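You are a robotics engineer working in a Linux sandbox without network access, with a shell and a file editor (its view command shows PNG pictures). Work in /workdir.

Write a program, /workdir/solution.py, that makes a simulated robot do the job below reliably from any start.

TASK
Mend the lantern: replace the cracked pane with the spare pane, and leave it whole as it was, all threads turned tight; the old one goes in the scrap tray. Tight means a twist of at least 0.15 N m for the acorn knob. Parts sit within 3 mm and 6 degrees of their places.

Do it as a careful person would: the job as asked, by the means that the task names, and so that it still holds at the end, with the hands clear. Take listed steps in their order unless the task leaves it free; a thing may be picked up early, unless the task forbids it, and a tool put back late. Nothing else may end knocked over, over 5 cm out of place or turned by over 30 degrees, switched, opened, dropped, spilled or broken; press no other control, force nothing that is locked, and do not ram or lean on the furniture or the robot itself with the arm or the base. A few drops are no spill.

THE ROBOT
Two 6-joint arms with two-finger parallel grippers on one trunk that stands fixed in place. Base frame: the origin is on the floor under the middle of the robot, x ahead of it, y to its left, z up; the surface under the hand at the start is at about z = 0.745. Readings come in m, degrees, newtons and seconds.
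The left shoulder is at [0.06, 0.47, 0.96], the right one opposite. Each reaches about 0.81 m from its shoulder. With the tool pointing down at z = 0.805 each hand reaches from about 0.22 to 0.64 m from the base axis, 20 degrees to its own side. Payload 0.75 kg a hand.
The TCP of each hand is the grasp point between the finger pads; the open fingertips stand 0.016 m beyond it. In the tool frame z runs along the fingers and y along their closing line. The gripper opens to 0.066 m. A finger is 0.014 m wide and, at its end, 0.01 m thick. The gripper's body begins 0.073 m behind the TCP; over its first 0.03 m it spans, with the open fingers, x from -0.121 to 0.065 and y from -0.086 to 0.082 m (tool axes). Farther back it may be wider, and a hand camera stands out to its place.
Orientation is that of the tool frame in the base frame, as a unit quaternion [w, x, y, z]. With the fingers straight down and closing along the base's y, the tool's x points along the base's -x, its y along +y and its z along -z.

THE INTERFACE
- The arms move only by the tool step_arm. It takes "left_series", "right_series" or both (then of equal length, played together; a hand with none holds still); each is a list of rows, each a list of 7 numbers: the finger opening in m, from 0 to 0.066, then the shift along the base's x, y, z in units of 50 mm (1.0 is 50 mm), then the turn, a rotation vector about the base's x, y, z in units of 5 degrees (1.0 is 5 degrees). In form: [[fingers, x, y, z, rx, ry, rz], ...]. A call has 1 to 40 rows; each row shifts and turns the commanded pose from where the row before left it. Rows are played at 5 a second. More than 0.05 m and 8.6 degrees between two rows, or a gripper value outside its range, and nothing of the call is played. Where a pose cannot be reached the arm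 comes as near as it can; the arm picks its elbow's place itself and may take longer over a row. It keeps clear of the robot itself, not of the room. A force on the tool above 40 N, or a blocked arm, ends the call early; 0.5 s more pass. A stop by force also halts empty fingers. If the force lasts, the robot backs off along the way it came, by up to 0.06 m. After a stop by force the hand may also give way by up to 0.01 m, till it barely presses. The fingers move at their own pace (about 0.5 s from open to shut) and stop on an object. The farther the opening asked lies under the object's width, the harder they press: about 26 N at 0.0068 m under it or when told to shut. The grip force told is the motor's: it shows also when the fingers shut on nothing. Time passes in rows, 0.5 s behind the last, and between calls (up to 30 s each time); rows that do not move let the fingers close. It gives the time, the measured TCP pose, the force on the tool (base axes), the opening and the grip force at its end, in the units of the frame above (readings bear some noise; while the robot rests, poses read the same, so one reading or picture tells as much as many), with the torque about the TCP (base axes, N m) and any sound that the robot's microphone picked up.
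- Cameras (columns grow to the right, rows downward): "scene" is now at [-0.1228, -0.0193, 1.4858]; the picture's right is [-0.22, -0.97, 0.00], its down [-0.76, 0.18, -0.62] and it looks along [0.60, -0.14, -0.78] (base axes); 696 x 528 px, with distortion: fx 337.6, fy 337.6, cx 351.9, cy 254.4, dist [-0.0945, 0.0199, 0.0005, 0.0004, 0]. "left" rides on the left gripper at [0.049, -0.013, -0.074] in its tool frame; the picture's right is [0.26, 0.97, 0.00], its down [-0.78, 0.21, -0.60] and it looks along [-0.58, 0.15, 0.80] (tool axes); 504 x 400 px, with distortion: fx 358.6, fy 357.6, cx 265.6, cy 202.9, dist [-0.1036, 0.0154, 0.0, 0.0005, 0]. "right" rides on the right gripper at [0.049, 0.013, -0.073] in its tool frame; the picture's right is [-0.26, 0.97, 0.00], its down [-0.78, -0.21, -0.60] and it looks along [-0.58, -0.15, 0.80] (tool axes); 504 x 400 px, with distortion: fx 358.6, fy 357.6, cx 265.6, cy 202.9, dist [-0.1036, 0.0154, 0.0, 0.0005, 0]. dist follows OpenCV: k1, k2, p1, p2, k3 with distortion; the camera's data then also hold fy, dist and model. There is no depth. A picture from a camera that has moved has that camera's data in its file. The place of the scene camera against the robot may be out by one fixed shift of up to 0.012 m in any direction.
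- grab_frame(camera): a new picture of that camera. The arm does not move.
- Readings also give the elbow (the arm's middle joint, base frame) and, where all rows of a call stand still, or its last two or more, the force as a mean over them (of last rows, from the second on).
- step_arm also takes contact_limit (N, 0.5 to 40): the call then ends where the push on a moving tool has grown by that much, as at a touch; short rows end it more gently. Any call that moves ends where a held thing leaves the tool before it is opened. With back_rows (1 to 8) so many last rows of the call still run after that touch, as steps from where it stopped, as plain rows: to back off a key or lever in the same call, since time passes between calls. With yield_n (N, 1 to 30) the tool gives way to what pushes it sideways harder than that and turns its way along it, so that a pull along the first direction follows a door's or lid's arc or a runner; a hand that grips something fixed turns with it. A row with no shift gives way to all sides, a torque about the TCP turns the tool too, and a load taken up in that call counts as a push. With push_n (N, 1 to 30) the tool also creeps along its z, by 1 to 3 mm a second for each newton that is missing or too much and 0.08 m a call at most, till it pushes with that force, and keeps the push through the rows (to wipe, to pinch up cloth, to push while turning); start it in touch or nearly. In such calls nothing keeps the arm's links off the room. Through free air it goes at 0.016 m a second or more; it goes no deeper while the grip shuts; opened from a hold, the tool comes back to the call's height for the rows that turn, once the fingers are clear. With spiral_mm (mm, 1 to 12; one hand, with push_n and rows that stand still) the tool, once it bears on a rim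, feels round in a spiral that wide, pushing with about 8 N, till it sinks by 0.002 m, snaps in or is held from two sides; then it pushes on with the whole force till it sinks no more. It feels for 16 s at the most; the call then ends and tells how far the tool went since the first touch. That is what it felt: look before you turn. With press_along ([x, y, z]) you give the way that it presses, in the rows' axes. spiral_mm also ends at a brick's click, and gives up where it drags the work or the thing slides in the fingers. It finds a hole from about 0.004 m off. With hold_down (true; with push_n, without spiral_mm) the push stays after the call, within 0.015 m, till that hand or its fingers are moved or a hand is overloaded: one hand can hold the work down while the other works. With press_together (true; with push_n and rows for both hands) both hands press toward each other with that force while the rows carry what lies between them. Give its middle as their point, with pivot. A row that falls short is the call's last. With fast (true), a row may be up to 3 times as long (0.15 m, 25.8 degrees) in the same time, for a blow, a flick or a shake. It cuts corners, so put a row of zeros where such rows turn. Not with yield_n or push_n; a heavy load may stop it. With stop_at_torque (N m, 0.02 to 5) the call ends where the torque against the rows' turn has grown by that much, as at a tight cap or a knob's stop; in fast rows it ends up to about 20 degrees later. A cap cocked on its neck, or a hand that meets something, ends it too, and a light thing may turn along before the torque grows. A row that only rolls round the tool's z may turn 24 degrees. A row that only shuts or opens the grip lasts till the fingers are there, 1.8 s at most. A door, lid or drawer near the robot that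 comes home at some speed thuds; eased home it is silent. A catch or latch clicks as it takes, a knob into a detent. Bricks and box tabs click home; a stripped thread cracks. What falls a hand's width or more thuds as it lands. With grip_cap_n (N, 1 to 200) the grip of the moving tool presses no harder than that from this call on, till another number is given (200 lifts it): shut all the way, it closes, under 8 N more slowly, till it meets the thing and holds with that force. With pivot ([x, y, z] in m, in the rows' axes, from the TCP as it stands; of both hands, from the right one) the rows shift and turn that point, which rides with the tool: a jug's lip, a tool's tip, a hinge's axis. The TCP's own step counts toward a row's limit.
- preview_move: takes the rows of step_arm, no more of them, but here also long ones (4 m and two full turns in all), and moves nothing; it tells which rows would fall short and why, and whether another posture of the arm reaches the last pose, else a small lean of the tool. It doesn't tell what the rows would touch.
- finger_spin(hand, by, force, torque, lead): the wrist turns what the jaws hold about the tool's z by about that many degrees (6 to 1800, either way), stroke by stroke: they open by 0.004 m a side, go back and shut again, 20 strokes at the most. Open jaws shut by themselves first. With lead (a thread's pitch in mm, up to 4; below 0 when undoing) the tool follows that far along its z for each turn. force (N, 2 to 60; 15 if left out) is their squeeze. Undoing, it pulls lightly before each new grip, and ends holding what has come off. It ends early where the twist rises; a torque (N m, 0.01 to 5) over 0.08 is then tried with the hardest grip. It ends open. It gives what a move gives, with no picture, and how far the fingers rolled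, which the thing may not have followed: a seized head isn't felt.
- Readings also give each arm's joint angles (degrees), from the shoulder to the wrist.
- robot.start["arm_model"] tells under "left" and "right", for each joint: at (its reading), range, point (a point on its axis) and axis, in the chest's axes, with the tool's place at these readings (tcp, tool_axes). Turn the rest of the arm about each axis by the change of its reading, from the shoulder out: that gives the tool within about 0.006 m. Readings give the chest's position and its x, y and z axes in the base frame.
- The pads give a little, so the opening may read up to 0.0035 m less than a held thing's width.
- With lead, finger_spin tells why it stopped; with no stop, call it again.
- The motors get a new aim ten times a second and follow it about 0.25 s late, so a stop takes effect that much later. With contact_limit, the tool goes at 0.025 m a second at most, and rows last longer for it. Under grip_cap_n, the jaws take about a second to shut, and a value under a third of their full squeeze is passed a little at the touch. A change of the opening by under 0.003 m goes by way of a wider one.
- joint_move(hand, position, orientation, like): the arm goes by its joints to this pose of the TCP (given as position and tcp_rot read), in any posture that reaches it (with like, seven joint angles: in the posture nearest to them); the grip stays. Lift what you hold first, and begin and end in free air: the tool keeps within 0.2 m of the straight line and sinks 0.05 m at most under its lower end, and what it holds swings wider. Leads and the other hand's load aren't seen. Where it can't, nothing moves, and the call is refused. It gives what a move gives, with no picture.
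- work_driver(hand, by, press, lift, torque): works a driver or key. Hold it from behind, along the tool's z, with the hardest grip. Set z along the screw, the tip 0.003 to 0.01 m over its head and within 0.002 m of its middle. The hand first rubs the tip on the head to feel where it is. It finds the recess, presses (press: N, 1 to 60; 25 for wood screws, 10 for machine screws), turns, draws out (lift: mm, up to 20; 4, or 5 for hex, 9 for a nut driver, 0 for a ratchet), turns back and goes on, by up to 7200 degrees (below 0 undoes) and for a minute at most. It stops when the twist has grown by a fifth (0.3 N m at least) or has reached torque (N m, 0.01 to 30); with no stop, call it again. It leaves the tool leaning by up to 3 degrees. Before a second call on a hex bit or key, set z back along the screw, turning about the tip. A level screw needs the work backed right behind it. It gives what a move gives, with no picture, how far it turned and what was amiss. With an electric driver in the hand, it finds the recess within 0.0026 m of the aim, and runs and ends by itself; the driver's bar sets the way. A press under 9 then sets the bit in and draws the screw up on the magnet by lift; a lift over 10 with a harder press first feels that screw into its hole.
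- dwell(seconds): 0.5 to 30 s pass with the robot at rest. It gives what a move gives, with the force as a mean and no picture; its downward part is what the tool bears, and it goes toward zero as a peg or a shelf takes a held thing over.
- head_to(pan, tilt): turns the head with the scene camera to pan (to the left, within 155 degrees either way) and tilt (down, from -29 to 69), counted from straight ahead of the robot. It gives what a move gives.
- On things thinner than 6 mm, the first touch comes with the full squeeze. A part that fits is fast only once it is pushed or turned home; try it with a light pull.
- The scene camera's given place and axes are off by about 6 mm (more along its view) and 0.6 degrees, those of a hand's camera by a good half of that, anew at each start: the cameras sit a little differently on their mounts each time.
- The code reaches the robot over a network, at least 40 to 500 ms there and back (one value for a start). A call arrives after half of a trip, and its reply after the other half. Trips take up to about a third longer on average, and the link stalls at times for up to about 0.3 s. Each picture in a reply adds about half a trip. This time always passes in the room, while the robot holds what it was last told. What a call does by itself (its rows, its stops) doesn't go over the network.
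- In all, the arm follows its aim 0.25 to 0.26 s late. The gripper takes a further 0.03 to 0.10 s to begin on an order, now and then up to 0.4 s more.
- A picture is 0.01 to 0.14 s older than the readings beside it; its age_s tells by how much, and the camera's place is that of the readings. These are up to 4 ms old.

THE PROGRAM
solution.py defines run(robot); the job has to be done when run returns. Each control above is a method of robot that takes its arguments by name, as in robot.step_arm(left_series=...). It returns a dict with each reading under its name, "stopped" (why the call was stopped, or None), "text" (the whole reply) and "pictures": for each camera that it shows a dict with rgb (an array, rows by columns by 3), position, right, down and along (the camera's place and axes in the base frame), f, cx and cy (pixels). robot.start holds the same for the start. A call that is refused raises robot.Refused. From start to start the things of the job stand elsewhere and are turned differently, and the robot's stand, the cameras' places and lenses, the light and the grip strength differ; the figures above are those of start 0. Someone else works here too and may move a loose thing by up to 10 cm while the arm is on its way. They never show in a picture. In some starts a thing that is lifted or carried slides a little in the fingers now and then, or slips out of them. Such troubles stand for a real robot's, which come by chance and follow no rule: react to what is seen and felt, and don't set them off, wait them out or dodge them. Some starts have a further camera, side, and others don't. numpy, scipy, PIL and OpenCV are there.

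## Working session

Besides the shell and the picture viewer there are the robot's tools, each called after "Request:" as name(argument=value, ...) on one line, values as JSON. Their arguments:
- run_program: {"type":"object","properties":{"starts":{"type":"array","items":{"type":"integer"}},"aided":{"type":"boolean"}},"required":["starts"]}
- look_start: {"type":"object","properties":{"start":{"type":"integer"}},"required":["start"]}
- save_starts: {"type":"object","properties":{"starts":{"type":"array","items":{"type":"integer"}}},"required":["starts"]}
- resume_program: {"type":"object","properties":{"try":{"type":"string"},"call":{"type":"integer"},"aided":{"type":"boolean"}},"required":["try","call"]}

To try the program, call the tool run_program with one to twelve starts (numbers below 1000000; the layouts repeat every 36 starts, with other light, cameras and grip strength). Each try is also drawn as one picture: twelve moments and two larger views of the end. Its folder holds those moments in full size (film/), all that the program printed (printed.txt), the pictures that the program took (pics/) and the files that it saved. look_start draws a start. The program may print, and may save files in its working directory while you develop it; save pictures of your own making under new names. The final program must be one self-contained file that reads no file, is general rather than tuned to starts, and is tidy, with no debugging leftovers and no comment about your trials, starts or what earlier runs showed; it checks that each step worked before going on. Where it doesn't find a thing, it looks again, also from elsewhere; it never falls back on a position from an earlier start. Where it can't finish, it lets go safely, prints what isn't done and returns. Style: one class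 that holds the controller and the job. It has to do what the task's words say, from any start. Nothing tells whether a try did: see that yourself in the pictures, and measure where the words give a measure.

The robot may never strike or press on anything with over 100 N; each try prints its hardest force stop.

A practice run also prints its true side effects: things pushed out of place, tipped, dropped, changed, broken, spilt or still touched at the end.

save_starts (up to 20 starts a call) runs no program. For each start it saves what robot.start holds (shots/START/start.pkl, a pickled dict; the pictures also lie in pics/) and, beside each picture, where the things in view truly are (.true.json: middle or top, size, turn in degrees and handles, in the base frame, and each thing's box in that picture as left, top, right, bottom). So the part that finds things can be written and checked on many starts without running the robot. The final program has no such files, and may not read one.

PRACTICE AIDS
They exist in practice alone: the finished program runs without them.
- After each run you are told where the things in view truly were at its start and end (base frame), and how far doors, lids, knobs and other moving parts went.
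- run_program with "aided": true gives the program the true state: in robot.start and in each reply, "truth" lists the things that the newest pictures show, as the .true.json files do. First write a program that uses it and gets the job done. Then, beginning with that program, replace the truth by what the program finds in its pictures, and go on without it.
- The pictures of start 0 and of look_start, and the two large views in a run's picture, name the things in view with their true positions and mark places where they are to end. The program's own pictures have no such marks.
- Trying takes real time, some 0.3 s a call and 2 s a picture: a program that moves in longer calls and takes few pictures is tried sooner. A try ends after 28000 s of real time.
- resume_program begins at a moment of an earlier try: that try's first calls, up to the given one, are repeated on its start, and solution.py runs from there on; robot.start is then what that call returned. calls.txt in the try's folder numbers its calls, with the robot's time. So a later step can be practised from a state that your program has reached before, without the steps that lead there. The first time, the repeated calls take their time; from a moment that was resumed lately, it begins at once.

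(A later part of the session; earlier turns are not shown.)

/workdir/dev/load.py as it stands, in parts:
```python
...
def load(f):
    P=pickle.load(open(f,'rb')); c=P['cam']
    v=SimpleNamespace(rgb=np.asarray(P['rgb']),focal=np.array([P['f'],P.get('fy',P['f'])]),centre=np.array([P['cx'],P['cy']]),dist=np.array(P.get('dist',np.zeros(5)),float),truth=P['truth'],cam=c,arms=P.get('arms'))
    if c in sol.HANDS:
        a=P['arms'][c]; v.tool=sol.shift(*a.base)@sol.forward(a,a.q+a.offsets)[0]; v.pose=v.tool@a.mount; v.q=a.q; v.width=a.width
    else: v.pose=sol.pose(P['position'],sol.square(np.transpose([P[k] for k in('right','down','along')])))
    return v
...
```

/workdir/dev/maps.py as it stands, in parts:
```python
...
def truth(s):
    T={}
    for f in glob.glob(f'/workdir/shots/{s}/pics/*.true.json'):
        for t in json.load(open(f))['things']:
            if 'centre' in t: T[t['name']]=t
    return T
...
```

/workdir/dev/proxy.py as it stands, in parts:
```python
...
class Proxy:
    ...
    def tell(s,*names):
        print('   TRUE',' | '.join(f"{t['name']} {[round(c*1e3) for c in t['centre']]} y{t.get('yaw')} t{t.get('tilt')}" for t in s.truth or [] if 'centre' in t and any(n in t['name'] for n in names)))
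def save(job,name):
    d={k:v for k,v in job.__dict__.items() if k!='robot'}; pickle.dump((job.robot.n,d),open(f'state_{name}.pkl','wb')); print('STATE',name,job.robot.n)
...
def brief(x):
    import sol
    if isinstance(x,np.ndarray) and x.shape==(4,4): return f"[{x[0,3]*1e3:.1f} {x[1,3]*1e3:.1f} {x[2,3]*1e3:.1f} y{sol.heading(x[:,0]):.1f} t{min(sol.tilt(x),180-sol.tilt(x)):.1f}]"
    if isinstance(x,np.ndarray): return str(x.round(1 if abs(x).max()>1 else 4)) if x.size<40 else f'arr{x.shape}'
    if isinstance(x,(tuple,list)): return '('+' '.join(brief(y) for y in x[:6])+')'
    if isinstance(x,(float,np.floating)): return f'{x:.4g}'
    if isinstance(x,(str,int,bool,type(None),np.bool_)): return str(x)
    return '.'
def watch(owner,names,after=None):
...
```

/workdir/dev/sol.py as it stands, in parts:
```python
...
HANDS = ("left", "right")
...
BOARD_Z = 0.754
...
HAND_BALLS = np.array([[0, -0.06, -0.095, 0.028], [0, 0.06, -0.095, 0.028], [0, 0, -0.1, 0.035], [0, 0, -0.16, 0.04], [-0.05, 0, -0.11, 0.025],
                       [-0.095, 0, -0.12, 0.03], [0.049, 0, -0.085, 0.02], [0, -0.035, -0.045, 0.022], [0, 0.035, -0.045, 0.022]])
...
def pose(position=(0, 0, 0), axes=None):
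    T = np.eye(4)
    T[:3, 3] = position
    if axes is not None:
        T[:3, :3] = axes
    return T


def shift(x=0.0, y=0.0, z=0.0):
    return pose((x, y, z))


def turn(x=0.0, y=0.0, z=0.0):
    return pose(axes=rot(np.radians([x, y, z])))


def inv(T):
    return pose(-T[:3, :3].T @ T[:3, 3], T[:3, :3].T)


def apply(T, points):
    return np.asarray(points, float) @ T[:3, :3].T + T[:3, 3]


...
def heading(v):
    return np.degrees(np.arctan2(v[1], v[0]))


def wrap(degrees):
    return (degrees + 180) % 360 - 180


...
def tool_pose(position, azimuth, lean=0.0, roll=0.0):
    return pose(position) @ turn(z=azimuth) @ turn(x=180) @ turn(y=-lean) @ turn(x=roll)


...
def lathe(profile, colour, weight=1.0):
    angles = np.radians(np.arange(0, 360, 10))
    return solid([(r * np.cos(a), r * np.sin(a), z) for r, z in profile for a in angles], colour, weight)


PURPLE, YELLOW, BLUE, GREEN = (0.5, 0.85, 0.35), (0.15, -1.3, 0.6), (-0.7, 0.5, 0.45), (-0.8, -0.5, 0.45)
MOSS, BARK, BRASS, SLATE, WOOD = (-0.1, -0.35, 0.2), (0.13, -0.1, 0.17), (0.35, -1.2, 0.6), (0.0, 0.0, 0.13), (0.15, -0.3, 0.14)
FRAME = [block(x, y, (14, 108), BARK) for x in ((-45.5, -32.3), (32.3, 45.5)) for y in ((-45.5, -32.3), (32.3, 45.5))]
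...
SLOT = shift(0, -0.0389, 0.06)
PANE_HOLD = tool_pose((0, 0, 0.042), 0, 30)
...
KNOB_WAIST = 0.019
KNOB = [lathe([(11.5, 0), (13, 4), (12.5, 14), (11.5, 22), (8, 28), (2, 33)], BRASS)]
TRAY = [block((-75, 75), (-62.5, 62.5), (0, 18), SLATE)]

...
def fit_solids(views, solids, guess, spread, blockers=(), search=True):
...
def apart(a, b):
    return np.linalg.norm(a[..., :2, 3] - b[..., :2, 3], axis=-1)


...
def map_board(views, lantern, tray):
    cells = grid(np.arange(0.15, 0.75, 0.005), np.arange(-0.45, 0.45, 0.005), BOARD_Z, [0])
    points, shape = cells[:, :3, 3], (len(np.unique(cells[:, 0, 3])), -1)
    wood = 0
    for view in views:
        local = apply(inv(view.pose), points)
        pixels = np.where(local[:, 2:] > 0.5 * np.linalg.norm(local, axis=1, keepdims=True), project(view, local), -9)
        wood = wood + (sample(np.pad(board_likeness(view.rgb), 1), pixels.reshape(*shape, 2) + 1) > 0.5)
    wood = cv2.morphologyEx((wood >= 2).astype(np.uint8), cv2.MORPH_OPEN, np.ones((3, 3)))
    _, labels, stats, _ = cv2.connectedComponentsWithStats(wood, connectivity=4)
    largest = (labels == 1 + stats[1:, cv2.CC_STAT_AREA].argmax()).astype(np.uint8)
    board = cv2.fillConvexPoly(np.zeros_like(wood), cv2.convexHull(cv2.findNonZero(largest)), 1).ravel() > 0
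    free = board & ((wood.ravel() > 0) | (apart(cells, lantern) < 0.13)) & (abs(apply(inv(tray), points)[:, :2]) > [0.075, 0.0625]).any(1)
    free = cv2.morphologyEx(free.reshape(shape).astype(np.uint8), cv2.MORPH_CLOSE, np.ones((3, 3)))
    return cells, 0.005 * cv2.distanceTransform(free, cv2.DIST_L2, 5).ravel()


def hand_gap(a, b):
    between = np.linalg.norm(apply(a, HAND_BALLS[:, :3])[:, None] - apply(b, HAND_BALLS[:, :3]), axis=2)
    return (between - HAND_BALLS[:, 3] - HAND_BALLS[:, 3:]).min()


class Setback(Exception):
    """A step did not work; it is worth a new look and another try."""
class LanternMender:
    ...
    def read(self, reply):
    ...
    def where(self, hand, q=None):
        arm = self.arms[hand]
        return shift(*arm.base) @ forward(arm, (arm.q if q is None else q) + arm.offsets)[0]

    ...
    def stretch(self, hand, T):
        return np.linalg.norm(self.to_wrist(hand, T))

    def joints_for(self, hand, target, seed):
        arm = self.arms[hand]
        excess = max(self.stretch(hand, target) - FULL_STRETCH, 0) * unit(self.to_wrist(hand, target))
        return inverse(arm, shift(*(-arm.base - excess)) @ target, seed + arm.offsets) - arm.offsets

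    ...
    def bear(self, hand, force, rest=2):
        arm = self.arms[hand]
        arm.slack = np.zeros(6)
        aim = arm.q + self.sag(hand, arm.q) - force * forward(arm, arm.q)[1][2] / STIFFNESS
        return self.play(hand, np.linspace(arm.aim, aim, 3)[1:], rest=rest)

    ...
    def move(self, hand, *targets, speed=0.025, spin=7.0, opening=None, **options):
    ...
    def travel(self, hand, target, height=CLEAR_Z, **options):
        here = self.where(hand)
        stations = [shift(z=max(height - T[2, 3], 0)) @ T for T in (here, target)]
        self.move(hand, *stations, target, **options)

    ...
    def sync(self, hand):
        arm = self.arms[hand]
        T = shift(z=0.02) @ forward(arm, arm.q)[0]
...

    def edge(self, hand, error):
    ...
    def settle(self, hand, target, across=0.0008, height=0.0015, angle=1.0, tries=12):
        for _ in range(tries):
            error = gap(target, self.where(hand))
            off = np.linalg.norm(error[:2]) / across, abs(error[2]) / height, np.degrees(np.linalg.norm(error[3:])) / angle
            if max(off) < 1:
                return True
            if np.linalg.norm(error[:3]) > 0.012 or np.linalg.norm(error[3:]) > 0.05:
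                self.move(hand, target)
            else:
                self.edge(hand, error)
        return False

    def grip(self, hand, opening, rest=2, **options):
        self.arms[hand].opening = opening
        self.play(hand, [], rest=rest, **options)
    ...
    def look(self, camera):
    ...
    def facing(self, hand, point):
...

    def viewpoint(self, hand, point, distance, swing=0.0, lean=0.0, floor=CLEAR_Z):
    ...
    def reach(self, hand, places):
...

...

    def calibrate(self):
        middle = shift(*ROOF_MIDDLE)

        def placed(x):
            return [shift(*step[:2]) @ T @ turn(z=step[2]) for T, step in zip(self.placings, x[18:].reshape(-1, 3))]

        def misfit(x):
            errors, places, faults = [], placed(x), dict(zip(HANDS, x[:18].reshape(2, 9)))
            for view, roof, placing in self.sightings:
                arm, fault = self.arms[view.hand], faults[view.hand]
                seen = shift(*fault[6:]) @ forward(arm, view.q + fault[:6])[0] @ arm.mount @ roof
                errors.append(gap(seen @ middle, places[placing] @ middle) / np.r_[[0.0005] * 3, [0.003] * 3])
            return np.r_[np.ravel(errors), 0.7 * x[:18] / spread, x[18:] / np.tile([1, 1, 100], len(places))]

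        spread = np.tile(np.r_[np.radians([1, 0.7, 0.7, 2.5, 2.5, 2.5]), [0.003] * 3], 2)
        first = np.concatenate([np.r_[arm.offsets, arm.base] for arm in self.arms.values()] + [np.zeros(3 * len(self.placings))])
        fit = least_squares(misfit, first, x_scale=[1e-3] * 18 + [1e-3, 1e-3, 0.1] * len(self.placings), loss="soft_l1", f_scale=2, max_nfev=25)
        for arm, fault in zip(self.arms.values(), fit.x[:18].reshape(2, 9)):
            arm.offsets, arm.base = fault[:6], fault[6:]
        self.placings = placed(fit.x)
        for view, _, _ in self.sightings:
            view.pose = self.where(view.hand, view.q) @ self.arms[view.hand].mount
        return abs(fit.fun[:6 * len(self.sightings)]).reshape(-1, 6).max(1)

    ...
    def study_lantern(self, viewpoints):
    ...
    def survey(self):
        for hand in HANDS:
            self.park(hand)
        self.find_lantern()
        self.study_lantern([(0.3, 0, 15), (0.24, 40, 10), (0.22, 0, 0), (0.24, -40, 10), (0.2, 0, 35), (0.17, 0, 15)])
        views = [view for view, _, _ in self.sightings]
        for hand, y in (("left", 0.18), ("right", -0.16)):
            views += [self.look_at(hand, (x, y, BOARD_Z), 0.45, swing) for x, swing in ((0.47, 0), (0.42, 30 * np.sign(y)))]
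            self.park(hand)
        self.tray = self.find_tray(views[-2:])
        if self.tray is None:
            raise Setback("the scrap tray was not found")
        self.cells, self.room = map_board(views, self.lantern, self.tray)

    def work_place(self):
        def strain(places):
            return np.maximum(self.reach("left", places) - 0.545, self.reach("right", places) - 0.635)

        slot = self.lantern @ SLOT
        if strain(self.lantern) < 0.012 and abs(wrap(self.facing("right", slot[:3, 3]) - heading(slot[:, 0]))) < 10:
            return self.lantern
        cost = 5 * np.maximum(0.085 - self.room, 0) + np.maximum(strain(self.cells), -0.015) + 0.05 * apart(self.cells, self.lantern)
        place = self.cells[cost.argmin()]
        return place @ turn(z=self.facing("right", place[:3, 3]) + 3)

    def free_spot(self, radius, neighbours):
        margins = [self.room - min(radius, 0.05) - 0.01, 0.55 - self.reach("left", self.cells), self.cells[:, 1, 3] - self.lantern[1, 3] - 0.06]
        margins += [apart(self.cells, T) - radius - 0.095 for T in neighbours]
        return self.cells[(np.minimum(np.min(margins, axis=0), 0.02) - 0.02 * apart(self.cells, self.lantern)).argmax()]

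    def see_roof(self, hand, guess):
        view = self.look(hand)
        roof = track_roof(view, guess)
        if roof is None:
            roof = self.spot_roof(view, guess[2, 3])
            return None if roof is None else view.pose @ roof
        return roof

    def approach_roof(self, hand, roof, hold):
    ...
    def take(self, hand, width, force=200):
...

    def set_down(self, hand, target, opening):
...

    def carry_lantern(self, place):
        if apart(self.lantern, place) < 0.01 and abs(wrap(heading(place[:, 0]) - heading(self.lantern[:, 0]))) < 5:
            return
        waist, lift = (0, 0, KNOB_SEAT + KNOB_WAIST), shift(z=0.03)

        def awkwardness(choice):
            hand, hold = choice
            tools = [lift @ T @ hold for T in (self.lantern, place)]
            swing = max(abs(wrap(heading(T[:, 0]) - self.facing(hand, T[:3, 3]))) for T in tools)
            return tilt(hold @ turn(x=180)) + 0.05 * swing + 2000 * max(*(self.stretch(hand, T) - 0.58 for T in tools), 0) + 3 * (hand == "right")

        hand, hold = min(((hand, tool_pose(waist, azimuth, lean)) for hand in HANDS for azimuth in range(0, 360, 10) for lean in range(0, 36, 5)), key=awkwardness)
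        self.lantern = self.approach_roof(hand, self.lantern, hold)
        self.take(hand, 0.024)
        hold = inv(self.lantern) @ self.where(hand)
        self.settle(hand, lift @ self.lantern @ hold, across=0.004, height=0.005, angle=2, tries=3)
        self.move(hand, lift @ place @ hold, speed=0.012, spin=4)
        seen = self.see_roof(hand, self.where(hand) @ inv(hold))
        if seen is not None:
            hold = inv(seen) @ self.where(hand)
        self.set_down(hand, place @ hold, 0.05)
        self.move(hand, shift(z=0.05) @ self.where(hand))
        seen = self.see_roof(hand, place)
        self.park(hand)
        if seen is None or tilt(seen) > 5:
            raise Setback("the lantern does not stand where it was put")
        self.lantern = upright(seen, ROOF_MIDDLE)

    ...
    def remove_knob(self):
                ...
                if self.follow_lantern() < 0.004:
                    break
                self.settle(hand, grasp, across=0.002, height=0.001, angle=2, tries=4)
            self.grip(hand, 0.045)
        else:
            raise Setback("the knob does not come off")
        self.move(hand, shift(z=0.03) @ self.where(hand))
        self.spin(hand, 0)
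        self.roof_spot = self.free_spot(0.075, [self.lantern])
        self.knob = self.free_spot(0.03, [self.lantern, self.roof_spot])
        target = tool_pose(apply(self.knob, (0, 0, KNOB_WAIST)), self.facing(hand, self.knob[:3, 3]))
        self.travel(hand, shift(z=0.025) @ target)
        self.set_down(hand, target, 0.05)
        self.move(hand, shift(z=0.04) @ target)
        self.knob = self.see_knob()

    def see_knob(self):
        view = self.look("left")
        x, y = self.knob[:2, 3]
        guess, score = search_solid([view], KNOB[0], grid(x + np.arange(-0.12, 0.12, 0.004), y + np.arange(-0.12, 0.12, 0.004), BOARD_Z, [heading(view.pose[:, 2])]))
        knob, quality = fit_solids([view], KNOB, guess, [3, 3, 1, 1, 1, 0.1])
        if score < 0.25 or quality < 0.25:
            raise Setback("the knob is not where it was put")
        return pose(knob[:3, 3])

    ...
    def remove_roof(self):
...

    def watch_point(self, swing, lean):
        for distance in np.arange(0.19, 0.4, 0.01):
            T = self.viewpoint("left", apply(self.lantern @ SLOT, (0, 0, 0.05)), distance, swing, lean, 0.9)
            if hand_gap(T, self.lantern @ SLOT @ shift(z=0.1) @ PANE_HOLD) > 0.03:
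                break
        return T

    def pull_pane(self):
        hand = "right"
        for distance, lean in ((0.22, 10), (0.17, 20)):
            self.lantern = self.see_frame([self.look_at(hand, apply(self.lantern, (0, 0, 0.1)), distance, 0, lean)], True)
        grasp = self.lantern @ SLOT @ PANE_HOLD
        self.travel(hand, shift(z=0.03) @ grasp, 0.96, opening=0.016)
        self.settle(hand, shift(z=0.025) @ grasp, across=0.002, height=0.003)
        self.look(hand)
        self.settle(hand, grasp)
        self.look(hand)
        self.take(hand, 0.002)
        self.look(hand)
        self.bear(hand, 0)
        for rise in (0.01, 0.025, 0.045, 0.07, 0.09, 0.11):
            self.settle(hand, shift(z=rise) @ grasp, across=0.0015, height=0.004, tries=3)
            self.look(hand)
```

View /workdir/runs/022_start0/film.png

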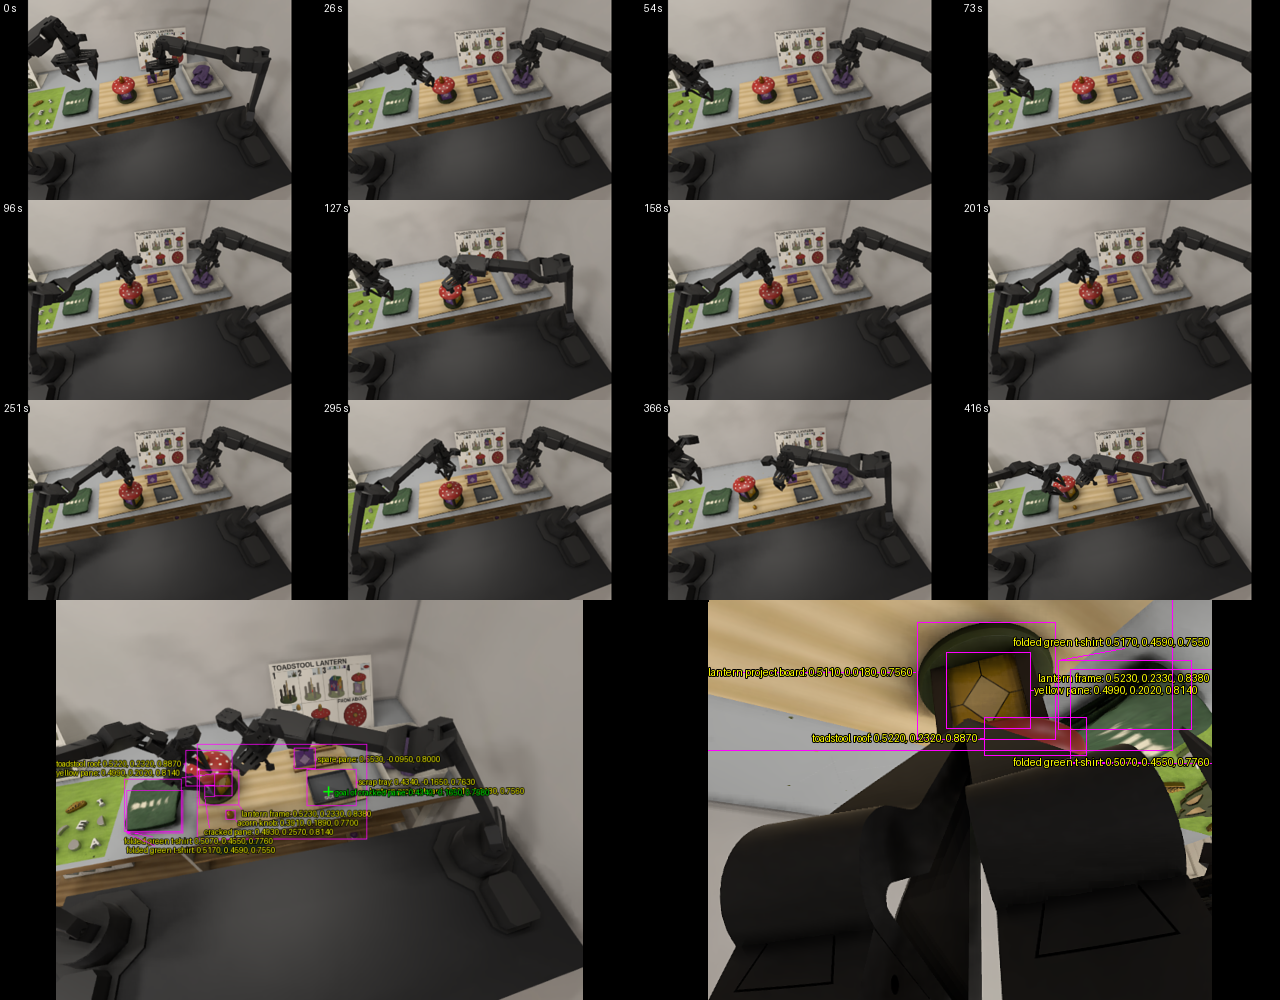

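```bash
cd /workdir/dev; python3 - <<'E'
s=open('sol.py').read()
a=s.index('    def watch_point'); b=s.index('    def pull_pane')
s=s[:a]+s[b:]
s=s.replace('''    def calibrate(self):''','''    def watch_point(self, hand, point, swing, lean, others):
        for distance in np.arange(0.19, 0.45, 0.01):
            T = self.viewpoint(hand, point, distance, swing, lean, 0.9)
            if min(hand_gap(T, other) for other in others) > 0.03:
                break
        return T

    def clearance(self, tool):
        x, y = self.lantern[:2, 3]
        columns = [[x, y, 0.077, BOARD_Z + 0.135], [x, y, 0.035, BOARD_Z + 0.17]]
        if self.spare is not None:
            columns += [[*apply(self.spare, (along, 0, 0))[:2], 0.012, BOARD_Z + 0.092] for along in (-0.025, 0, 0.025)]
        columns = np.vstack([columns, np.c_[self.beyond, np.tile([0, 0.835], (len(self.beyond), 1))]])
        balls = apply(tool, HAND_BALLS[:, :3])[:, None]
        aside, above = np.linalg.norm(balls[..., :2] - columns[:, :2], axis=2) - columns[:, 2], balls[..., 2] - columns[:, 3]
        return (np.hypot(aside.clip(0), above.clip(0)) - HAND_BALLS[:, 3:]).min()

    def handiest(self, hand, tools):
        def cost(tool):
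            q = self.joints_for(hand, tool, self.arms[hand].q)
            cramped = max(0.025 - self.clearance(tool), 0) + max(self.stretch(hand, tool) - 0.575, 0)
            return 100 * cramped + 0.1 * abs(q[5]) + 0.1 * abs(q[3]) + 5 * max(0.5 - q[4], 0) + 5 * max(abs(q[5]) - 2.7, 0)

        return min(tools, key=cost)

    def calibrate(self):''')
s=s.replace('''    return cells, 0.005 * cv2.distanceTransform(free, cv2.DIST_L2, 5).ravel()''','''    return cells, 0.005 * cv2.distanceTransform(free, cv2.DIST_L2, 5).ravel(), points[~board, :2][::7]''')
s=s.replace("self.cells, self.room = map_board","self.cells, self.room, self.beyond = map_board")
s=s.replace('''        target = tool_pose(apply(self.knob, (0, 0, KNOB_WAIST)), self.facing(hand, self.knob[:3, 3]))
''','''        target = self.knob_grasp()
''')
s=s.replace('''    def see_knob(self):''','''    def knob_grasp(self):
        waist = apply(self.knob, (0, 0, KNOB_WAIST))
        return self.handiest("left", [tool_pose(waist, self.facing("left", waist) + swing) for swing in range(-135, 136, 15)])

    def see_knob(self):''')
s=s.replace('''        self.lantern = self.approach_roof(hand, self.lantern, hold)
        self.take(hand, 0.0305)
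        self.bear(hand, 0)
        grasp = self.lantern @ hold
        for rise in (0.01, 0.03, 0.075):
            self.settle(hand, shift(z=rise) @ grasp, across=0.002, height=0.003, angle=1.5, tries=3)
''','''        self.lantern = self.approach_roof(hand, self.lantern, hold)
        grasp = self.lantern @ hold
        self.travel("right", self.watch_point("right", apply(self.lantern, (0, 0, 0.1)), 0, 30, [grasp, shift(z=0.075) @ grasp]))
        self.take(hand, 0.0305)
        self.bear(hand, 0)
        for rise in (0.01, 0.035):
            self.settle(hand, shift(z=rise) @ grasp, across=0.0015, height=0.003, angle=1.5, tries=4)
        _, quality = fit_solids([self.look("right")], FRAME, self.lantern, [3, 3, 1, 0.5, 0.5, 3], [(ROOF, self.where(hand) @ inv(hold))])
        if quality < 0.4:
            self.set_down(hand, grasp, 0.05)
            raise Setback("the frame rises with the roof")
        self.settle(hand, shift(z=0.075) @ grasp, across=0.002, height=0.003, angle=1.5, tries=3)
''')
s=s.replace('''TRAY = [''','''ROOF = [lathe([(75, 108), (72, 120), (58, 131), (30, 140), (15, 158)], RED)]
TRAY = [''').replace("PURPLE, YELLOW, BLUE, GREEN = (0.5, 0.85, 0.35), (0.15, -1.3, 0.6), (-0.7, 0.5, 0.45), (-0.8, -0.5, 0.45)","PURPLE, YELLOW, BLUE, GREEN, RED = (0.5, 0.85, 0.35), (0.15, -1.3, 0.6), (-0.7, 0.5, 0.45), (-0.8, -0.5, 0.45), (1.0, -0.1, 0.3)")
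open('sol.py','w').write(s)
E
cat > ../solution.py <<'E'
import sys; sys.path.insert(0,'/workdir/dev')
import sol
from sol import *
from proxy import *
watch(sol,'search_solid fit_solids')
watch(LanternMender,'calibrate work_place free_spot see_roof find_tray handiest')
op=LanternMender.play
def play(s,h,*a,**k):
    r=op(s,h,*a,**k); A=s.arms[h]; pickle.dump((s.robot.n,h,A.aim,A.q,A.slack,s.where(h)),s.robot.aims); s.robot.aims.flush(); return r
LanternMender.play=play
def run(robot):
    r=Proxy(robot); r.aims=open('aims.pkl','wb'); j=LanternMender(r); r.job=j
    for h in HANDS: j.sync(h)
    def st(n): r.tell('frame','knob','roof','cracked','spare'); print('  L',brief(j.lantern)); save(j,n)
    j.survey(); st('survey'); j.home=j.lantern
    j.carry_lantern(j.work_place()); st('carried')
    j.study_lantern([(0.24,30,10),(0.2,-20,20),(0.17,0,15)]); st('studied')
    j.remove_knob(); st('knob')
    j.remove_roof(); st('roof')
    j.pull_pane(); st('pulled')
    S=j.lantern@SLOT; j.settle('right',shift(z=0.1)@S@PANE_HOLD)
    for sw in(-50,-20,10,40,10,-20,-50):
        T=j.watch_point('left',apply(S,(0,0,0.035)),sw,30,[shift(z=0.1)@S@PANE_HOLD]); j.move('left',T); j.look('left')
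    j.look('right'); st('watched')
E
```

```text
(no output)
```

Request:
run_program(starts=[25], aided=true)

```text
start 25: the program crashed; ended at 313 s after 156 calls; force stops 1, the hardest at 41 N; side effects: lantern roof is still touched; lantern knob is still touched; picture: runs/023_start25/film.png
truly, at the start (base frame, m): lantern frame middle [0.358, -0.122, 0.838], turned -94.0 degrees; spare pane middle [0.448, -0.224, 0.8], turned -92.0 degrees; green pane middle [0.397, -0.124, 0.814], turned 86.0 degrees; blue pane middle [0.361, -0.083, 0.814], turned 176.0 degrees; toadstool roof middle [0.358, -0.122, 0.887], turned -94.0 degrees; acorn knob middle [0.358, -0.122, 0.928], turned -94.0 degrees; cracked pane middle [0.319, -0.119, 0.814], turned -94.0 degrees; scrap tray top [0.324, -0.285, 0.758], turned -92.0 degrees; lantern project board middle [0.415, -0.108, 0.756], turned -92.0 degrees; scrap tray middle [0.324, -0.285, 0.763], turned -92.0 degrees; purple t-shirt middle [0.431, -0.588, 0.783]; laundry tray middle [0.427, -0.58, 0.772], turned -90.0 degrees; folded green t-shirt middle [0.407, 0.355, 0.776], turned -89.0 degrees
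truly, at the end (base frame, m): lantern frame middle [0.342, 0.016, 0.838], turned -117.0 degrees; spare pane middle [0.449, -0.225, 0.8], turned -92.0 degrees; blue pane middle [0.36, 0.05, 0.814], turned 153.0 degrees; toadstool roof middle [0.342, 0.015, 0.887], turned -117.0 degrees; acorn knob middle [0.317, 0.138, 0.788], turned -137.0 degrees; scrap tray top [0.325, -0.286, 0.758], turned -92.0 degrees; folded green t-shirt middle [0.407, 0.355, 0.776], turned -89.0 degrees; folded green t-shirt middle [0.417, 0.359, 0.755], turned -91.0 degrees; lantern project board middle [0.416, -0.109, 0.756], turned -92.0 degrees; scrap tray middle [0.325, -0.286, 0.763], turned -92.0 degrees; purple t-shirt middle [0.431, -0.588, 0.783]; laundry tray middle [0.427, -0.58, 0.772], turned -90.0 degrees
Traceback (most recent call last):
  File "solution.py", line 18, in run
    j.remove_knob(); st('knob')
    ~~~~~~~~~~~~~^^
  File "/workdir/dev/sol.py", line 894, in remove_knob
    self.set_down(hand, target, 0.05)
    ~~~~~~~~~~~~~^^^^^^^^^^^^^^^^^^^^
  File "/workdir/dev/sol.py", line 825, in set_down
    self.settle(hand, shift(z=0.004) @ target, across=0.002, height=0.002, angle=1.5)
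    ~~~~~~~~~~~^^^^^^^^^^^^^^^^^^^^^^^^^^^^^^^^^^^^^^^^^^^^^^^^^^^^^^^^^^^^^^^^^^^^^^
  File "/workdir/dev/sol.py", line 621, in settle
    self.move(hand, target)
    ~~~~~~~~~^^^^^^^^^^^^^^
  File "/workdir/dev/sol.py", line 579, in move
    self.play(hand, aims, **options)
    ~~~~~~~~~^^^^^^^^^^^^^^^^^^^^^^^
  File "solution.py", line 9, in play
    r=op(s,h,*a,**k); A=s.arms[h]; pickle.dump((s.robot.n,h,A.aim,A.q,A.slack,s.where(h)),s.robot.aims); s.robot.aims.flush(); return r
  File "/workdir/dev/sol.py", line 559, in play
    raise Setback(reply["stopped"])
sol.Setback: stopped in row 2 (left hand): the force on the tool passed its limit at 41 N (the readings are from after the stop); the commanded pose is now the measured one
```

```bash
cd /workdir; dev/tr "" 230 | grep -v grip_cap
```

```text
#1 1.1 L joint_movehand=left p=287.7 -13.7 1021.6 F=-4 11 -4 Tz=0.01 w=65.9 gf=0 
#2 2.1 R joint_movehand=right p=353.7 -412.6 1130.6 F=-4 -0 -4 Tz=0.01 w=66.0 gf=0 
  > calibrate = [0.9 1.9 0.5 2.4 0.5 0.5 0.5 1.5 0.8 1.4 2.1 0.6]
  > search_solid = ([324.0 -288.0 754.0 y0.0 t0.0] 0.5527)
  > fit_solids = ([306.0 -294.4 752.9 y-1.9 t0.2] 0.5841)
  > fit_solids = ([320.3 -284.6 749.3 y88.1 t0.3] 0.9022)
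  > find_tray = [320.3 -284.6 749.3 y88.1 t0.3]
   TRUE lantern frame [358, -122, 838] y-94.0 t0 | spare pane [448, -224, 800] y-92.0 t2 | toadstool roof [358, -122, 887] y-94.0 t0 | acorn knob [358, -122, 928] y-94.0 t0 | cracked pane [319, -119, 814] y-94.0 t0
  L [353.4 -119.4 754.0 y-93.8 t0.0]
STATE survey 41
  > work_place = [340.0 20.0 754.0 y-116.7 t0.0]
  > see_roof = [353.5 -119.3 753.8 y-93.8 t0.1]
  > see_roof = [339.6 22.1 788.8 y-116.0 t1.1]
  > see_roof = [337.7 17.4 752.7 y-116.9 t0.1]
   TRUE lantern frame [342, 15, 838] y-117.0 t0 | spare pane [448, -224, 800] y-92.0 t2 | toadstool roof [342, 15, 887] y-117.0 t0 | acorn knob [342, 15, 928] y-117.0 t0 | cracked pane [308, 33, 814] y-117.0 t0
  L [337.4 17.6 754.0 y-116.9 t0.0]
STATE carried 60
  > calibrate = [1.2 1.4 0.7 2.3 1.  0.7 0.3 1.8 0.9 1.2 2.2 0.5 1.1 1.9 0.5 1.4 0.9 0.6]
   TRUE lantern frame [342, 15, 838] y-117.0 t0 | spare pane [448, -224, 800] y-92.0 t2 | toadstool roof [342, 15, 887] y-117.0 t0 | acorn knob [342, 15, 928] y-117.0 t0 | cracked pane [308, 33, 814] y-117.0 t0
  L [337.5 17.2 754.0 y-117.0 t0.0]
STATE studied 74
  > see_roof = [337.5 17.3 753.5 y-117.0 t0.1]
  > free_spot = [480.0 120.0 754.0 y0.0 t0.0]
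  > free_spot = [305.0 145.0 754.0 y0.0 t0.0]
  > handiest = [305.0 145.0 773.0 y-113.0 t0.0]
#156 313.1 L 2 p=313.8 133.5 793.3 F=-1 3 4 Tz=-0.18 w=23.6 gf=18 stopped in row 2 (left hand): the force on the tool passed its limit at 41 N (the readings are from after the stop); the commanded pose is now the measured one
```

```bash
cd /workdir; dev/tt 023 140 156 frame knob roof; grep -E '^#(14[3-9]|15[0-9]) .*p=' runs/023_start25/trace.txt | cut -c1-110; ls runs/023_start25/film; python3 - <<'E'
import cv2,glob
f=sorted(glob.glob('/workdir/runs/023_start25/film/*'))[-1]; im=cv2.imread(f); print(im.shape)
a=cv2.imread('/workdir/runs/023_start25/film.png'); cv2.imwrite('/workdir/dev/a.png',cv2.resize(a[600:],None,fx=1.5,fy=1.5,interpolation=cv2.INTER_CUBIC))
E
```

```text
140 step frame [342, 17, 838] y-117.0 t0 | roof [342, 17, 887] y-117.0 t0 | knob [342, 17, 935] y-53.0 t0
145 step frame [341, 17, 838] y-117.0 t0 | roof [342, 17, 887] y-117.0 t0 | knob [341, 17, 935] y-56.0 t0
147 step frame [341, 17, 838] y-117.0 t0 | roof [342, 17, 887] y-117.0 t0 | knob [341, 17, 935] y-97.0 t0
150 step frame [341, 17, 838] y-117.0 t0 | roof [342, 17, 887] y-117.0 t0 | knob [341, 17, 947] y-97.0 t0
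152 step frame [341, 17, 838] y-117.0 t0 | roof [342, 17, 887] y-117.0 t0 | knob [341, 18, 979] y-97.0 t0
153 step frame [341, 17, 838] y-117.0 t0 | roof [342, 17, 887] y-117.0 t0 | knob [340, 19, 980] y104.0 t1
154 step frame [341, 17, 838] y-117.0 t0 | roof [342, 17, 887] y-117.0 t0 | knob [311, 142, 796] y-135.0 t0
155 step frame [342, 17, 838] y-117.0 t0 | roof [342, 16, 887] y-117.0 t1 | knob [315, 139, 788] y-137.0 t2
156 step frame [342, 16, 838] y-117.0 t0 | roof [342, 15, 887] y-117.0 t1 | knob [317, 138, 788] y-137.0 t2
#143 286.0 L 2 p=335.2 13.5 940.5 F=-0 -0 -1 Tz=-0.01 w=44.4 gf=0 
#144 287.1 L 2 p=337.4 12.9 941.0 F=3 -4 0 Tz=-0.01 w=44.4 gf=0 
#145 289.0 L 2 grip_cap_n=20 p=336.5 12.4 940.8 F=-0 -1 -1 Tz=0.02 w=23.6 gf=18 
#146 290.5 L 4 p=336.5 12.2 940.6 F=3 -4 12 Tz=0.04 w=23.6 gf=18 
#147 295.6 L 22 p=336.5 12.9 940.7 F=3 -5 11 Tz=-0.01 w=23.6 gf=18 
#148 297.1 L 4 p=336.7 12.6 940.9 F=3 -4 1 Tz=0.01 w=23.6 gf=18 
#150 299.1 L 2 p=336.4 13.1 953.3 F=-3 5 -3 Tz=0.0 w=23.6 gf=18 
#152 301.2 L 3 p=336.0 13.9 985.5 F=-3 6 -4 Tz=0.02 w=23.6 gf=19 
#153 304.1 L 11 p=335.6 13.4 985.9 F=-1 0 -1 Tz=0.01 w=23.6 gf=18 
#154 310.9 L 28 p=307.7 137.1 801.2 F=0 -1 3 Tz=0.02 w=23.6 gf=18 
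#155 312.0 L 2 p=312.3 134.5 793.1 F=-8 13 26 Tz=-0.53 w=23.6 gf=18 
#156 313.1 L 2 p=313.8 133.5 793.3 F=-1 3 4 Tz=-0.18 w=23.6 gf=18 stopped in row 2 (left hand): the force on t
00_0s.png
01_17s.png
02_35s.png
03_62s.png
04_82s.png
05_100s.png
06_125s.png
07_153s.png
08_183s.png
09_232s.png
10_277s.png
11_313s.png
(400, 640, 3)
```

View /workdir/dev/a.png

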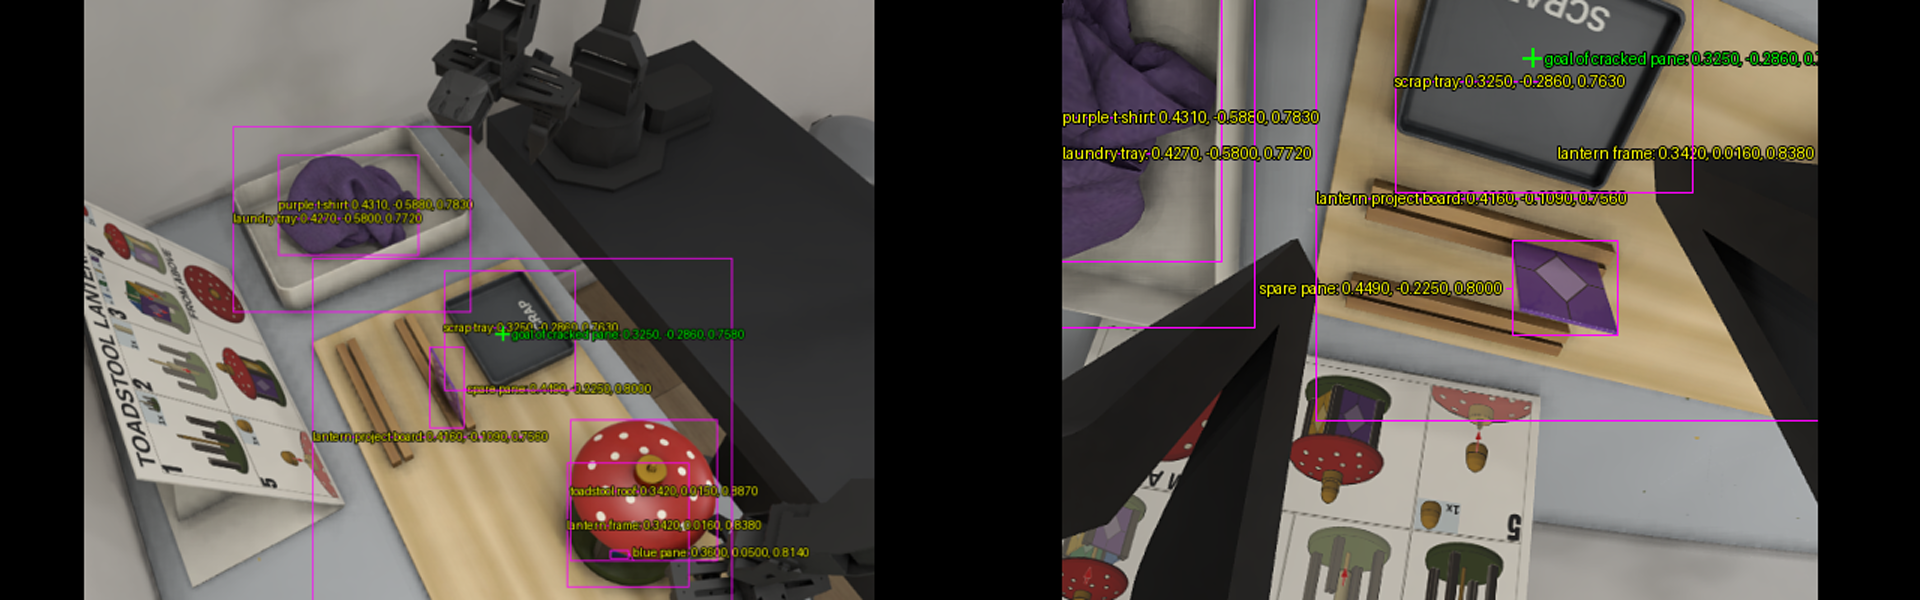

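```bash
cd /workdir/dev; python3 - <<'E'
s=open('sol.py').read()
a=s.index('    def work_place'); b=s.index('    def see_roof')
s=s[:a]+'''    def work_place(self):
        strain = np.maximum(self.reach("left", self.cells) - 0.545, self.reach("right", self.cells) - 0.635)
        squeeze = self.cells[:, 1, 3] + 0.21 - self.cells[self.room > 0.01, 1, 3].max()
        distance = apart(self.cells, self.lantern)
        cost = strain.clip(-0.015) + 5 * (strain - 0.012).clip(0) + 5 * (0.085 - self.room).clip(0) + 2 * squeeze.clip(0) + 0.05 * distance
        askew = wrap(self.facing("right", self.lantern[:3, 3]) + 3 - heading(self.lantern[:, 0]))
        if cost[distance.argmin()] < cost.min() + 0.025 and abs(askew) < 10:
            return self.lantern
        place = self.cells[cost.argmin()]
        return place @ turn(z=self.facing("right", place[:3, 3]) + 3)

    def parking_spots(self):
        margin = np.minimum(0.55 - self.reach("left", self.cells), apart(self.cells, self.lantern) - 0.165)
        usable = np.nonzero((margin > -0.02) & (self.room > 0.02))[0][::3]
        cells, margin, room = self.cells[usable], margin[usable], self.room[usable]
        knob, roof = np.minimum(margin, room - 0.035), np.minimum(margin + 0.005, room - 0.055)
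        both = np.minimum(np.minimum.outer(knob, roof), apart(cells[:, None], cells) - 0.115)
        i, j = np.unravel_index((both + 0.1 * np.add.outer(knob, roof)).argmax(), both.shape)
        return cells[i], cells[j]

'''+s[b:]
s=s.replace('''        self.roof_spot = self.free_spot(0.075, [self.lantern])
        self.knob = self.free_spot(0.03, [self.lantern, self.roof_spot])
''','''        self.knob, self.roof_spot = self.parking_spots()
''')
s=s.replace("np.tile([0, 0.835]","np.tile([0, 0.815]")
s=s.replace('''                self.edge(hand, error)
        return False''','''                self.edge(hand, error)
            if abs(self.arms[hand].force[2]) > 18:
                self.bear(hand, 0)
                raise Setback("the hand meets something on its way")
        return False''')
open('sol.py','w').write(s)
E
sed -i 's/free_spot/parking_spots/' ../solution.py
cat > t17.py <<'E'
from sol import *; from load import *; from maps import truth; from sheet import sheet
n,S=pickle.load(open('/workdir/runs/023_start25/state_survey.pkl','rb')); j=LanternMender.__new__(LanternMender); j.__dict__.update(S)
P=j.cells[:,:3,3]; ims=[]
def T_(t): return pose((*t['centre'][:2],BOARD_Z))@turn(z=t['yaw'])
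for s in range(36):
    T=truth(s); B=T_(T['lantern project board']); tr=T_(T['scrap tray']); j.lantern=T_(T['lantern frame'])
    b=apply(inv(B),P); board=(abs(b[:,:2])<[.29,.16]).all(1); free=board&(abs(apply(inv(tr),P)[:,:2])>[.075,.0625]).any(1)&~((b[:,0]>0.07)&(b[:,1]>0.02))
    j.room=0.005*cv2.distanceTransform(free.reshape(-1,180).astype(np.uint8),cv2.DIST_L2,5).ravel(); j.beyond=P[~board,:2][::7]
    H=j.lantern; W=j.lantern=j.work_place(); j.knob,R=j.parking_spots(); G=j.knob_grasp()
    print(s,'stay' if W is H else f'{apart(W,H):.2f}',W[:2,3].round(3),f"L{j.reach('left',W):.3f} R{j.reach('right',W):.3f} knob",j.knob[:2,3].round(2),f"{apart(j.knob,W):.2f} clr {j.clearance(G):.3f} sw {wrap(heading(G[:,0])-j.facing('left',G[:3,3])):.0f} roof",R[:2,3].round(2),f"{apart(R,W):.2f} L{j.reach('left',R):.2f}")
E
python3 t17.py
```

```text
0 0.07 [0.43 0.06] L0.552 R0.647 knob [0.4  0.25] 0.19 clr 0.012 sw 75 roof [0.54 0.24] 0.20 L0.53
1 0.03 [0.385 0.055] L0.527 R0.618 knob [0.33 0.23] 0.18 clr 0.009 sw 90 roof [0.51 0.2 ] 0.18 L0.52
2 0.12 [0.34 0.  ] L0.547 R0.547 knob [0.32 0.18] 0.18 clr 0.004 sw 15 roof [0.47 0.13] 0.18 L0.53
3 0.08 [0.39  0.055] L0.530 R0.620 knob [0.32 0.24] 0.20 clr 0.022 sw -75 roof [0.48 0.22] 0.19 L0.48
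4 0.07 [0.395 0.025] L0.557 R0.598 knob [0.38 0.2 ] 0.18 clr 0.011 sw 75 roof [0.51 0.16] 0.17 L0.54
5 0.00 [0.4   0.055] L0.536 R0.626 knob [0.38 0.24] 0.18 clr 0.014 sw 45 roof [0.52 0.2 ] 0.19 L0.53
6 0.02 [0.38 0.05] L0.528 R0.611 knob [0.35 0.24] 0.19 clr 0.015 sw 0 roof [0.51 0.21] 0.20 L0.52
7 0.03 [0.43  0.055] L0.556 R0.642 knob [0.39 0.24] 0.18 clr 0.009 sw 90 roof [0.53 0.21] 0.18 L0.53
8 0.05 [0.37 0.01] L0.555 R0.572 knob [0.33 0.17] 0.17 clr -0.004 sw -60 roof [0.48 0.15] 0.17 L0.53
9 0.05 [0.38  0.045] L0.532 R0.606 knob [0.33 0.21] 0.17 clr -0.001 sw 90 roof [0.5  0.18] 0.18 L0.53
10 0.08 [0.355 0.075] L0.493 R0.620 knob [0.31 0.27] 0.20 clr 0.013 sw 75 roof [0.48 0.23] 0.20 L0.48
11 0.02 [0.34 0.02] L0.530 R0.564 knob [0.28 0.19] 0.18 clr 0.000 sw 15 roof [0.47 0.16] 0.19 L0.51
12 0.01 [0.34 0.02] L0.530 R0.564 knob [0.34 0.24] 0.22 clr 0.026 sw 0 roof [0.49 0.2 ] 0.23 L0.51
13 0.04 [0.395 0.03 ] L0.553 R0.602 knob [0.36 0.21] 0.18 clr 0.000 sw 0 roof [0.51 0.18] 0.18 L0.53
14 0.07 [0.38 0.02] L0.552 R0.585 knob [0.35 0.19] 0.17 clr 0.006 sw -75 roof [0.5  0.16] 0.18 L0.54
15 0.05 [0.39  0.055] L0.530 R0.620 knob [0.33 0.23] 0.19 clr 0.022 sw -75 roof [0.5  0.21] 0.19 L0.51
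16 0.12 [0.39  0.055] L0.530 R0.620 knob [0.38 0.24] 0.19 clr 0.018 sw 90 roof [0.51 0.22] 0.20 L0.52
17 0.17 [0.38  0.025] L0.548 R0.590 knob [0.33 0.19] 0.17 clr 0.000 sw 30 roof [0.5  0.17] 0.18 L0.53
18 0.11 [0.37  0.015] L0.551 R0.576 knob [0.34 0.19] 0.18 clr 0.006 sw -75 roof [0.49 0.16] 0.18 L0.53
19 0.06 [0.375 0.05 ] L0.525 R0.608 knob [0.3  0.22] 0.19 clr 0.008 sw 90 roof [0.49 0.19] 0.18 L0.51
20 0.05 [0.38 0.05] L0.528 R0.611 knob [0.33 0.23] 0.18 clr 0.005 sw 0 roof [0.51 0.2 ] 0.19 L0.52
21 0.05 [0.38 0.06] L0.520 R0.619 knob [0.33 0.24] 0.18 clr 0.011 sw 90 roof [0.51 0.19] 0.18 L0.53
22 0.00 [0.36 0.07] L0.500 R0.618 knob [0.31 0.25] 0.18 clr 0.019 sw -75 roof [0.48 0.23] 0.19 L0.48
23 0.09 [0.38 0.06] L0.520 R0.619 knob [0.31 0.25] 0.20 clr 0.020 sw 90 roof [0.48 0.23] 0.19 L0.49
24 0.00 [0.385 0.055] L0.527 R0.618 knob [0.31 0.24] 0.20 clr 0.017 sw 90 roof [0.48 0.22] 0.19 L0.48
25 0.11 [ 0.34 -0.01] L0.556 R0.539 knob [0.3  0.15] 0.17 clr -0.005 sw 60 roof [0.45 0.12] 0.17 L0.52
26 0.05 [0.425 0.055] L0.553 R0.640 knob [0.4  0.24] 0.18 clr 0.009 sw 75 roof [0.53 0.21] 0.18 L0.54
27 0.08 [0.385 0.045] L0.535 R0.609 knob [0.35 0.22] 0.17 clr 0.005 sw 30 roof [0.5  0.19] 0.19 L0.52
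28 0.06 [0.375 0.045] L0.529 R0.604 knob [0.3  0.21] 0.18 clr 0.010 sw 90 roof [0.49 0.19] 0.18 L0.51
29 0.14 [ 0.33 -0.01] L0.551 R0.534 knob [0.3  0.17] 0.18 clr 0.008 sw 135 roof [0.46 0.13] 0.19 L0.52
30 0.14 [0.415 0.07 ] L0.535 R0.646 knob [0.41 0.25] 0.18 clr 0.005 sw -15 roof [0.54 0.22] 0.19 L0.54
31 0.06 [0.395 0.055] L0.533 R0.623 knob [0.4  0.23] 0.18 clr 0.017 sw 105 roof [0.52 0.19] 0.18 L0.54
32 0.07 [0.38 0.05] L0.528 R0.611 knob [0.33 0.23] 0.18 clr 0.005 sw 0 roof [0.51 0.2 ] 0.19 L0.52
33 0.15 [0.375 0.04 ] L0.533 R0.600 knob [0.35 0.21] 0.17 clr 0.004 sw 75 roof [0.51 0.17] 0.18 L0.54
34 0.06 [0.395 0.045] L0.541 R0.615 knob [0.37 0.22] 0.18 clr 0.007 sw 0 roof [0.52 0.19] 0.18 L0.54
35 0.02 [0.34  0.005] L0.543 R0.552 knob [0.29 0.18] 0.18 clr 0.003 sw 90 roof [0.47 0.14] 0.19 L0.53
```

```bash
cd /workdir/dev; python3 - <<'E'
s=open('sol.py').read()
s=s.replace('''    board = cv2.fillConvexPoly(np.zeros_like(wood), cv2.convexHull(cv2.findNonZero(largest)), 1).ravel() > 0
    free = board & (''','''    board = cv2.fillConvexPoly(np.zeros_like(wood), cv2.convexHull(cv2.findNonZero(largest)), 1)
    free = (board.ravel() > 0) & (''').replace("points[~board, :2][::7]","points[cv2.dilate(board, np.ones((13, 13))).ravel() == 0, :2][::7]").replace("np.tile([0, 0.815]","np.tile([0, 0.81]")
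s=s.replace("return 100 * cramped + 0.1","return 30 * cramped + 0.1")
open('sol.py','w').write(s)
E
sed -i 's/j.beyond=P\[~board,:2\]/j.beyond=P[~(abs(b[:,:2])<[.32,.19]).all(1),:2]/' t17.py; python3 t17.py | awk '{for(i=1;i<=NF;i++) if($i=="clr") printf "%s/%s ",$(i+1),$(i+3)}'
```

```text
0.032/0 0.028/30 0.026/15 0.029/15 0.023/15 0.029/0 0.031/0 0.031/15 0.022/120 0.025/105 0.026/0 0.025/30 0.055/0 0.025/15 0.024/15 0.026/15 0.036/0 0.021/30 0.027/15 0.030/30 0.028/15 0.027/15 0.027/15 0.035/15 0.029/15 0.019/30 0.030/0 0.028/15 0.031/30 0.025/-75 0.030/0 0.026/0 0.028/15 0.021/15 0.025/15 0.023/30 
```

Request:
run_program(starts=[25], aided=true)

```text
start 25: the program ran to its end; ended at 423 s after 239 calls; force stops 0; side effects: pane cracked is still touched; picture: runs/024_start25/film.png
truly, at the start (base frame, m): lantern frame middle [0.358, -0.122, 0.838], turned -94.0 degrees; spare pane middle [0.448, -0.224, 0.8], turned -92.0 degrees; green pane middle [0.397, -0.124, 0.814], turned 86.0 degrees; blue pane middle [0.361, -0.083, 0.814], turned 176.0 degrees; toadstool roof middle [0.358, -0.122, 0.887], turned -94.0 degrees; acorn knob middle [0.358, -0.122, 0.928], turned -94.0 degrees; cracked pane middle [0.319, -0.119, 0.814], turned -94.0 degrees; scrap tray top [0.324, -0.285, 0.758], turned -92.0 degrees; lantern project board middle [0.415, -0.108, 0.756], turned -92.0 degrees; scrap tray middle [0.324, -0.285, 0.763], turned -92.0 degrees; purple t-shirt middle [0.431, -0.588, 0.783]; laundry tray middle [0.427, -0.58, 0.772], turned -90.0 degrees; folded green t-shirt middle [0.407, 0.355, 0.776], turned -89.0 degrees
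truly, at the end (base frame, m): lantern frame middle [0.337, -0.013, 0.838], turned -118.0 degrees; spare pane middle [0.448, -0.224, 0.8], turned -92.0 degrees; yellow pane middle [0.319, -0.048, 0.814], turned -28.0 degrees; green pane middle [0.372, -0.031, 0.814], turned 62.0 degrees; blue pane middle [0.355, 0.021, 0.814], turned 152.0 degrees; candle sleeve middle [0.337, -0.013, 0.798], turned -118.0 degrees; toadstool roof middle [0.464, 0.109, 0.779], turned -128.0 degrees; acorn knob middle [0.294, 0.155, 0.77], turned 134.0 degrees; cracked pane middle [0.304, 0.004, 0.914], turned -117.0 degrees; scrap tray top [0.324, -0.284, 0.758], turned -92.0 degrees; lantern project board middle [0.415, -0.107, 0.756], turned -92.0 degrees; folded green t-shirt middle [0.407, 0.355, 0.776], turned -89.0 degrees; folded green t-shirt middle [0.417, 0.359, 0.755], turned -91.0 degrees; scrap tray middle [0.324, -0.284, 0.763], turned -92.0 degrees
```

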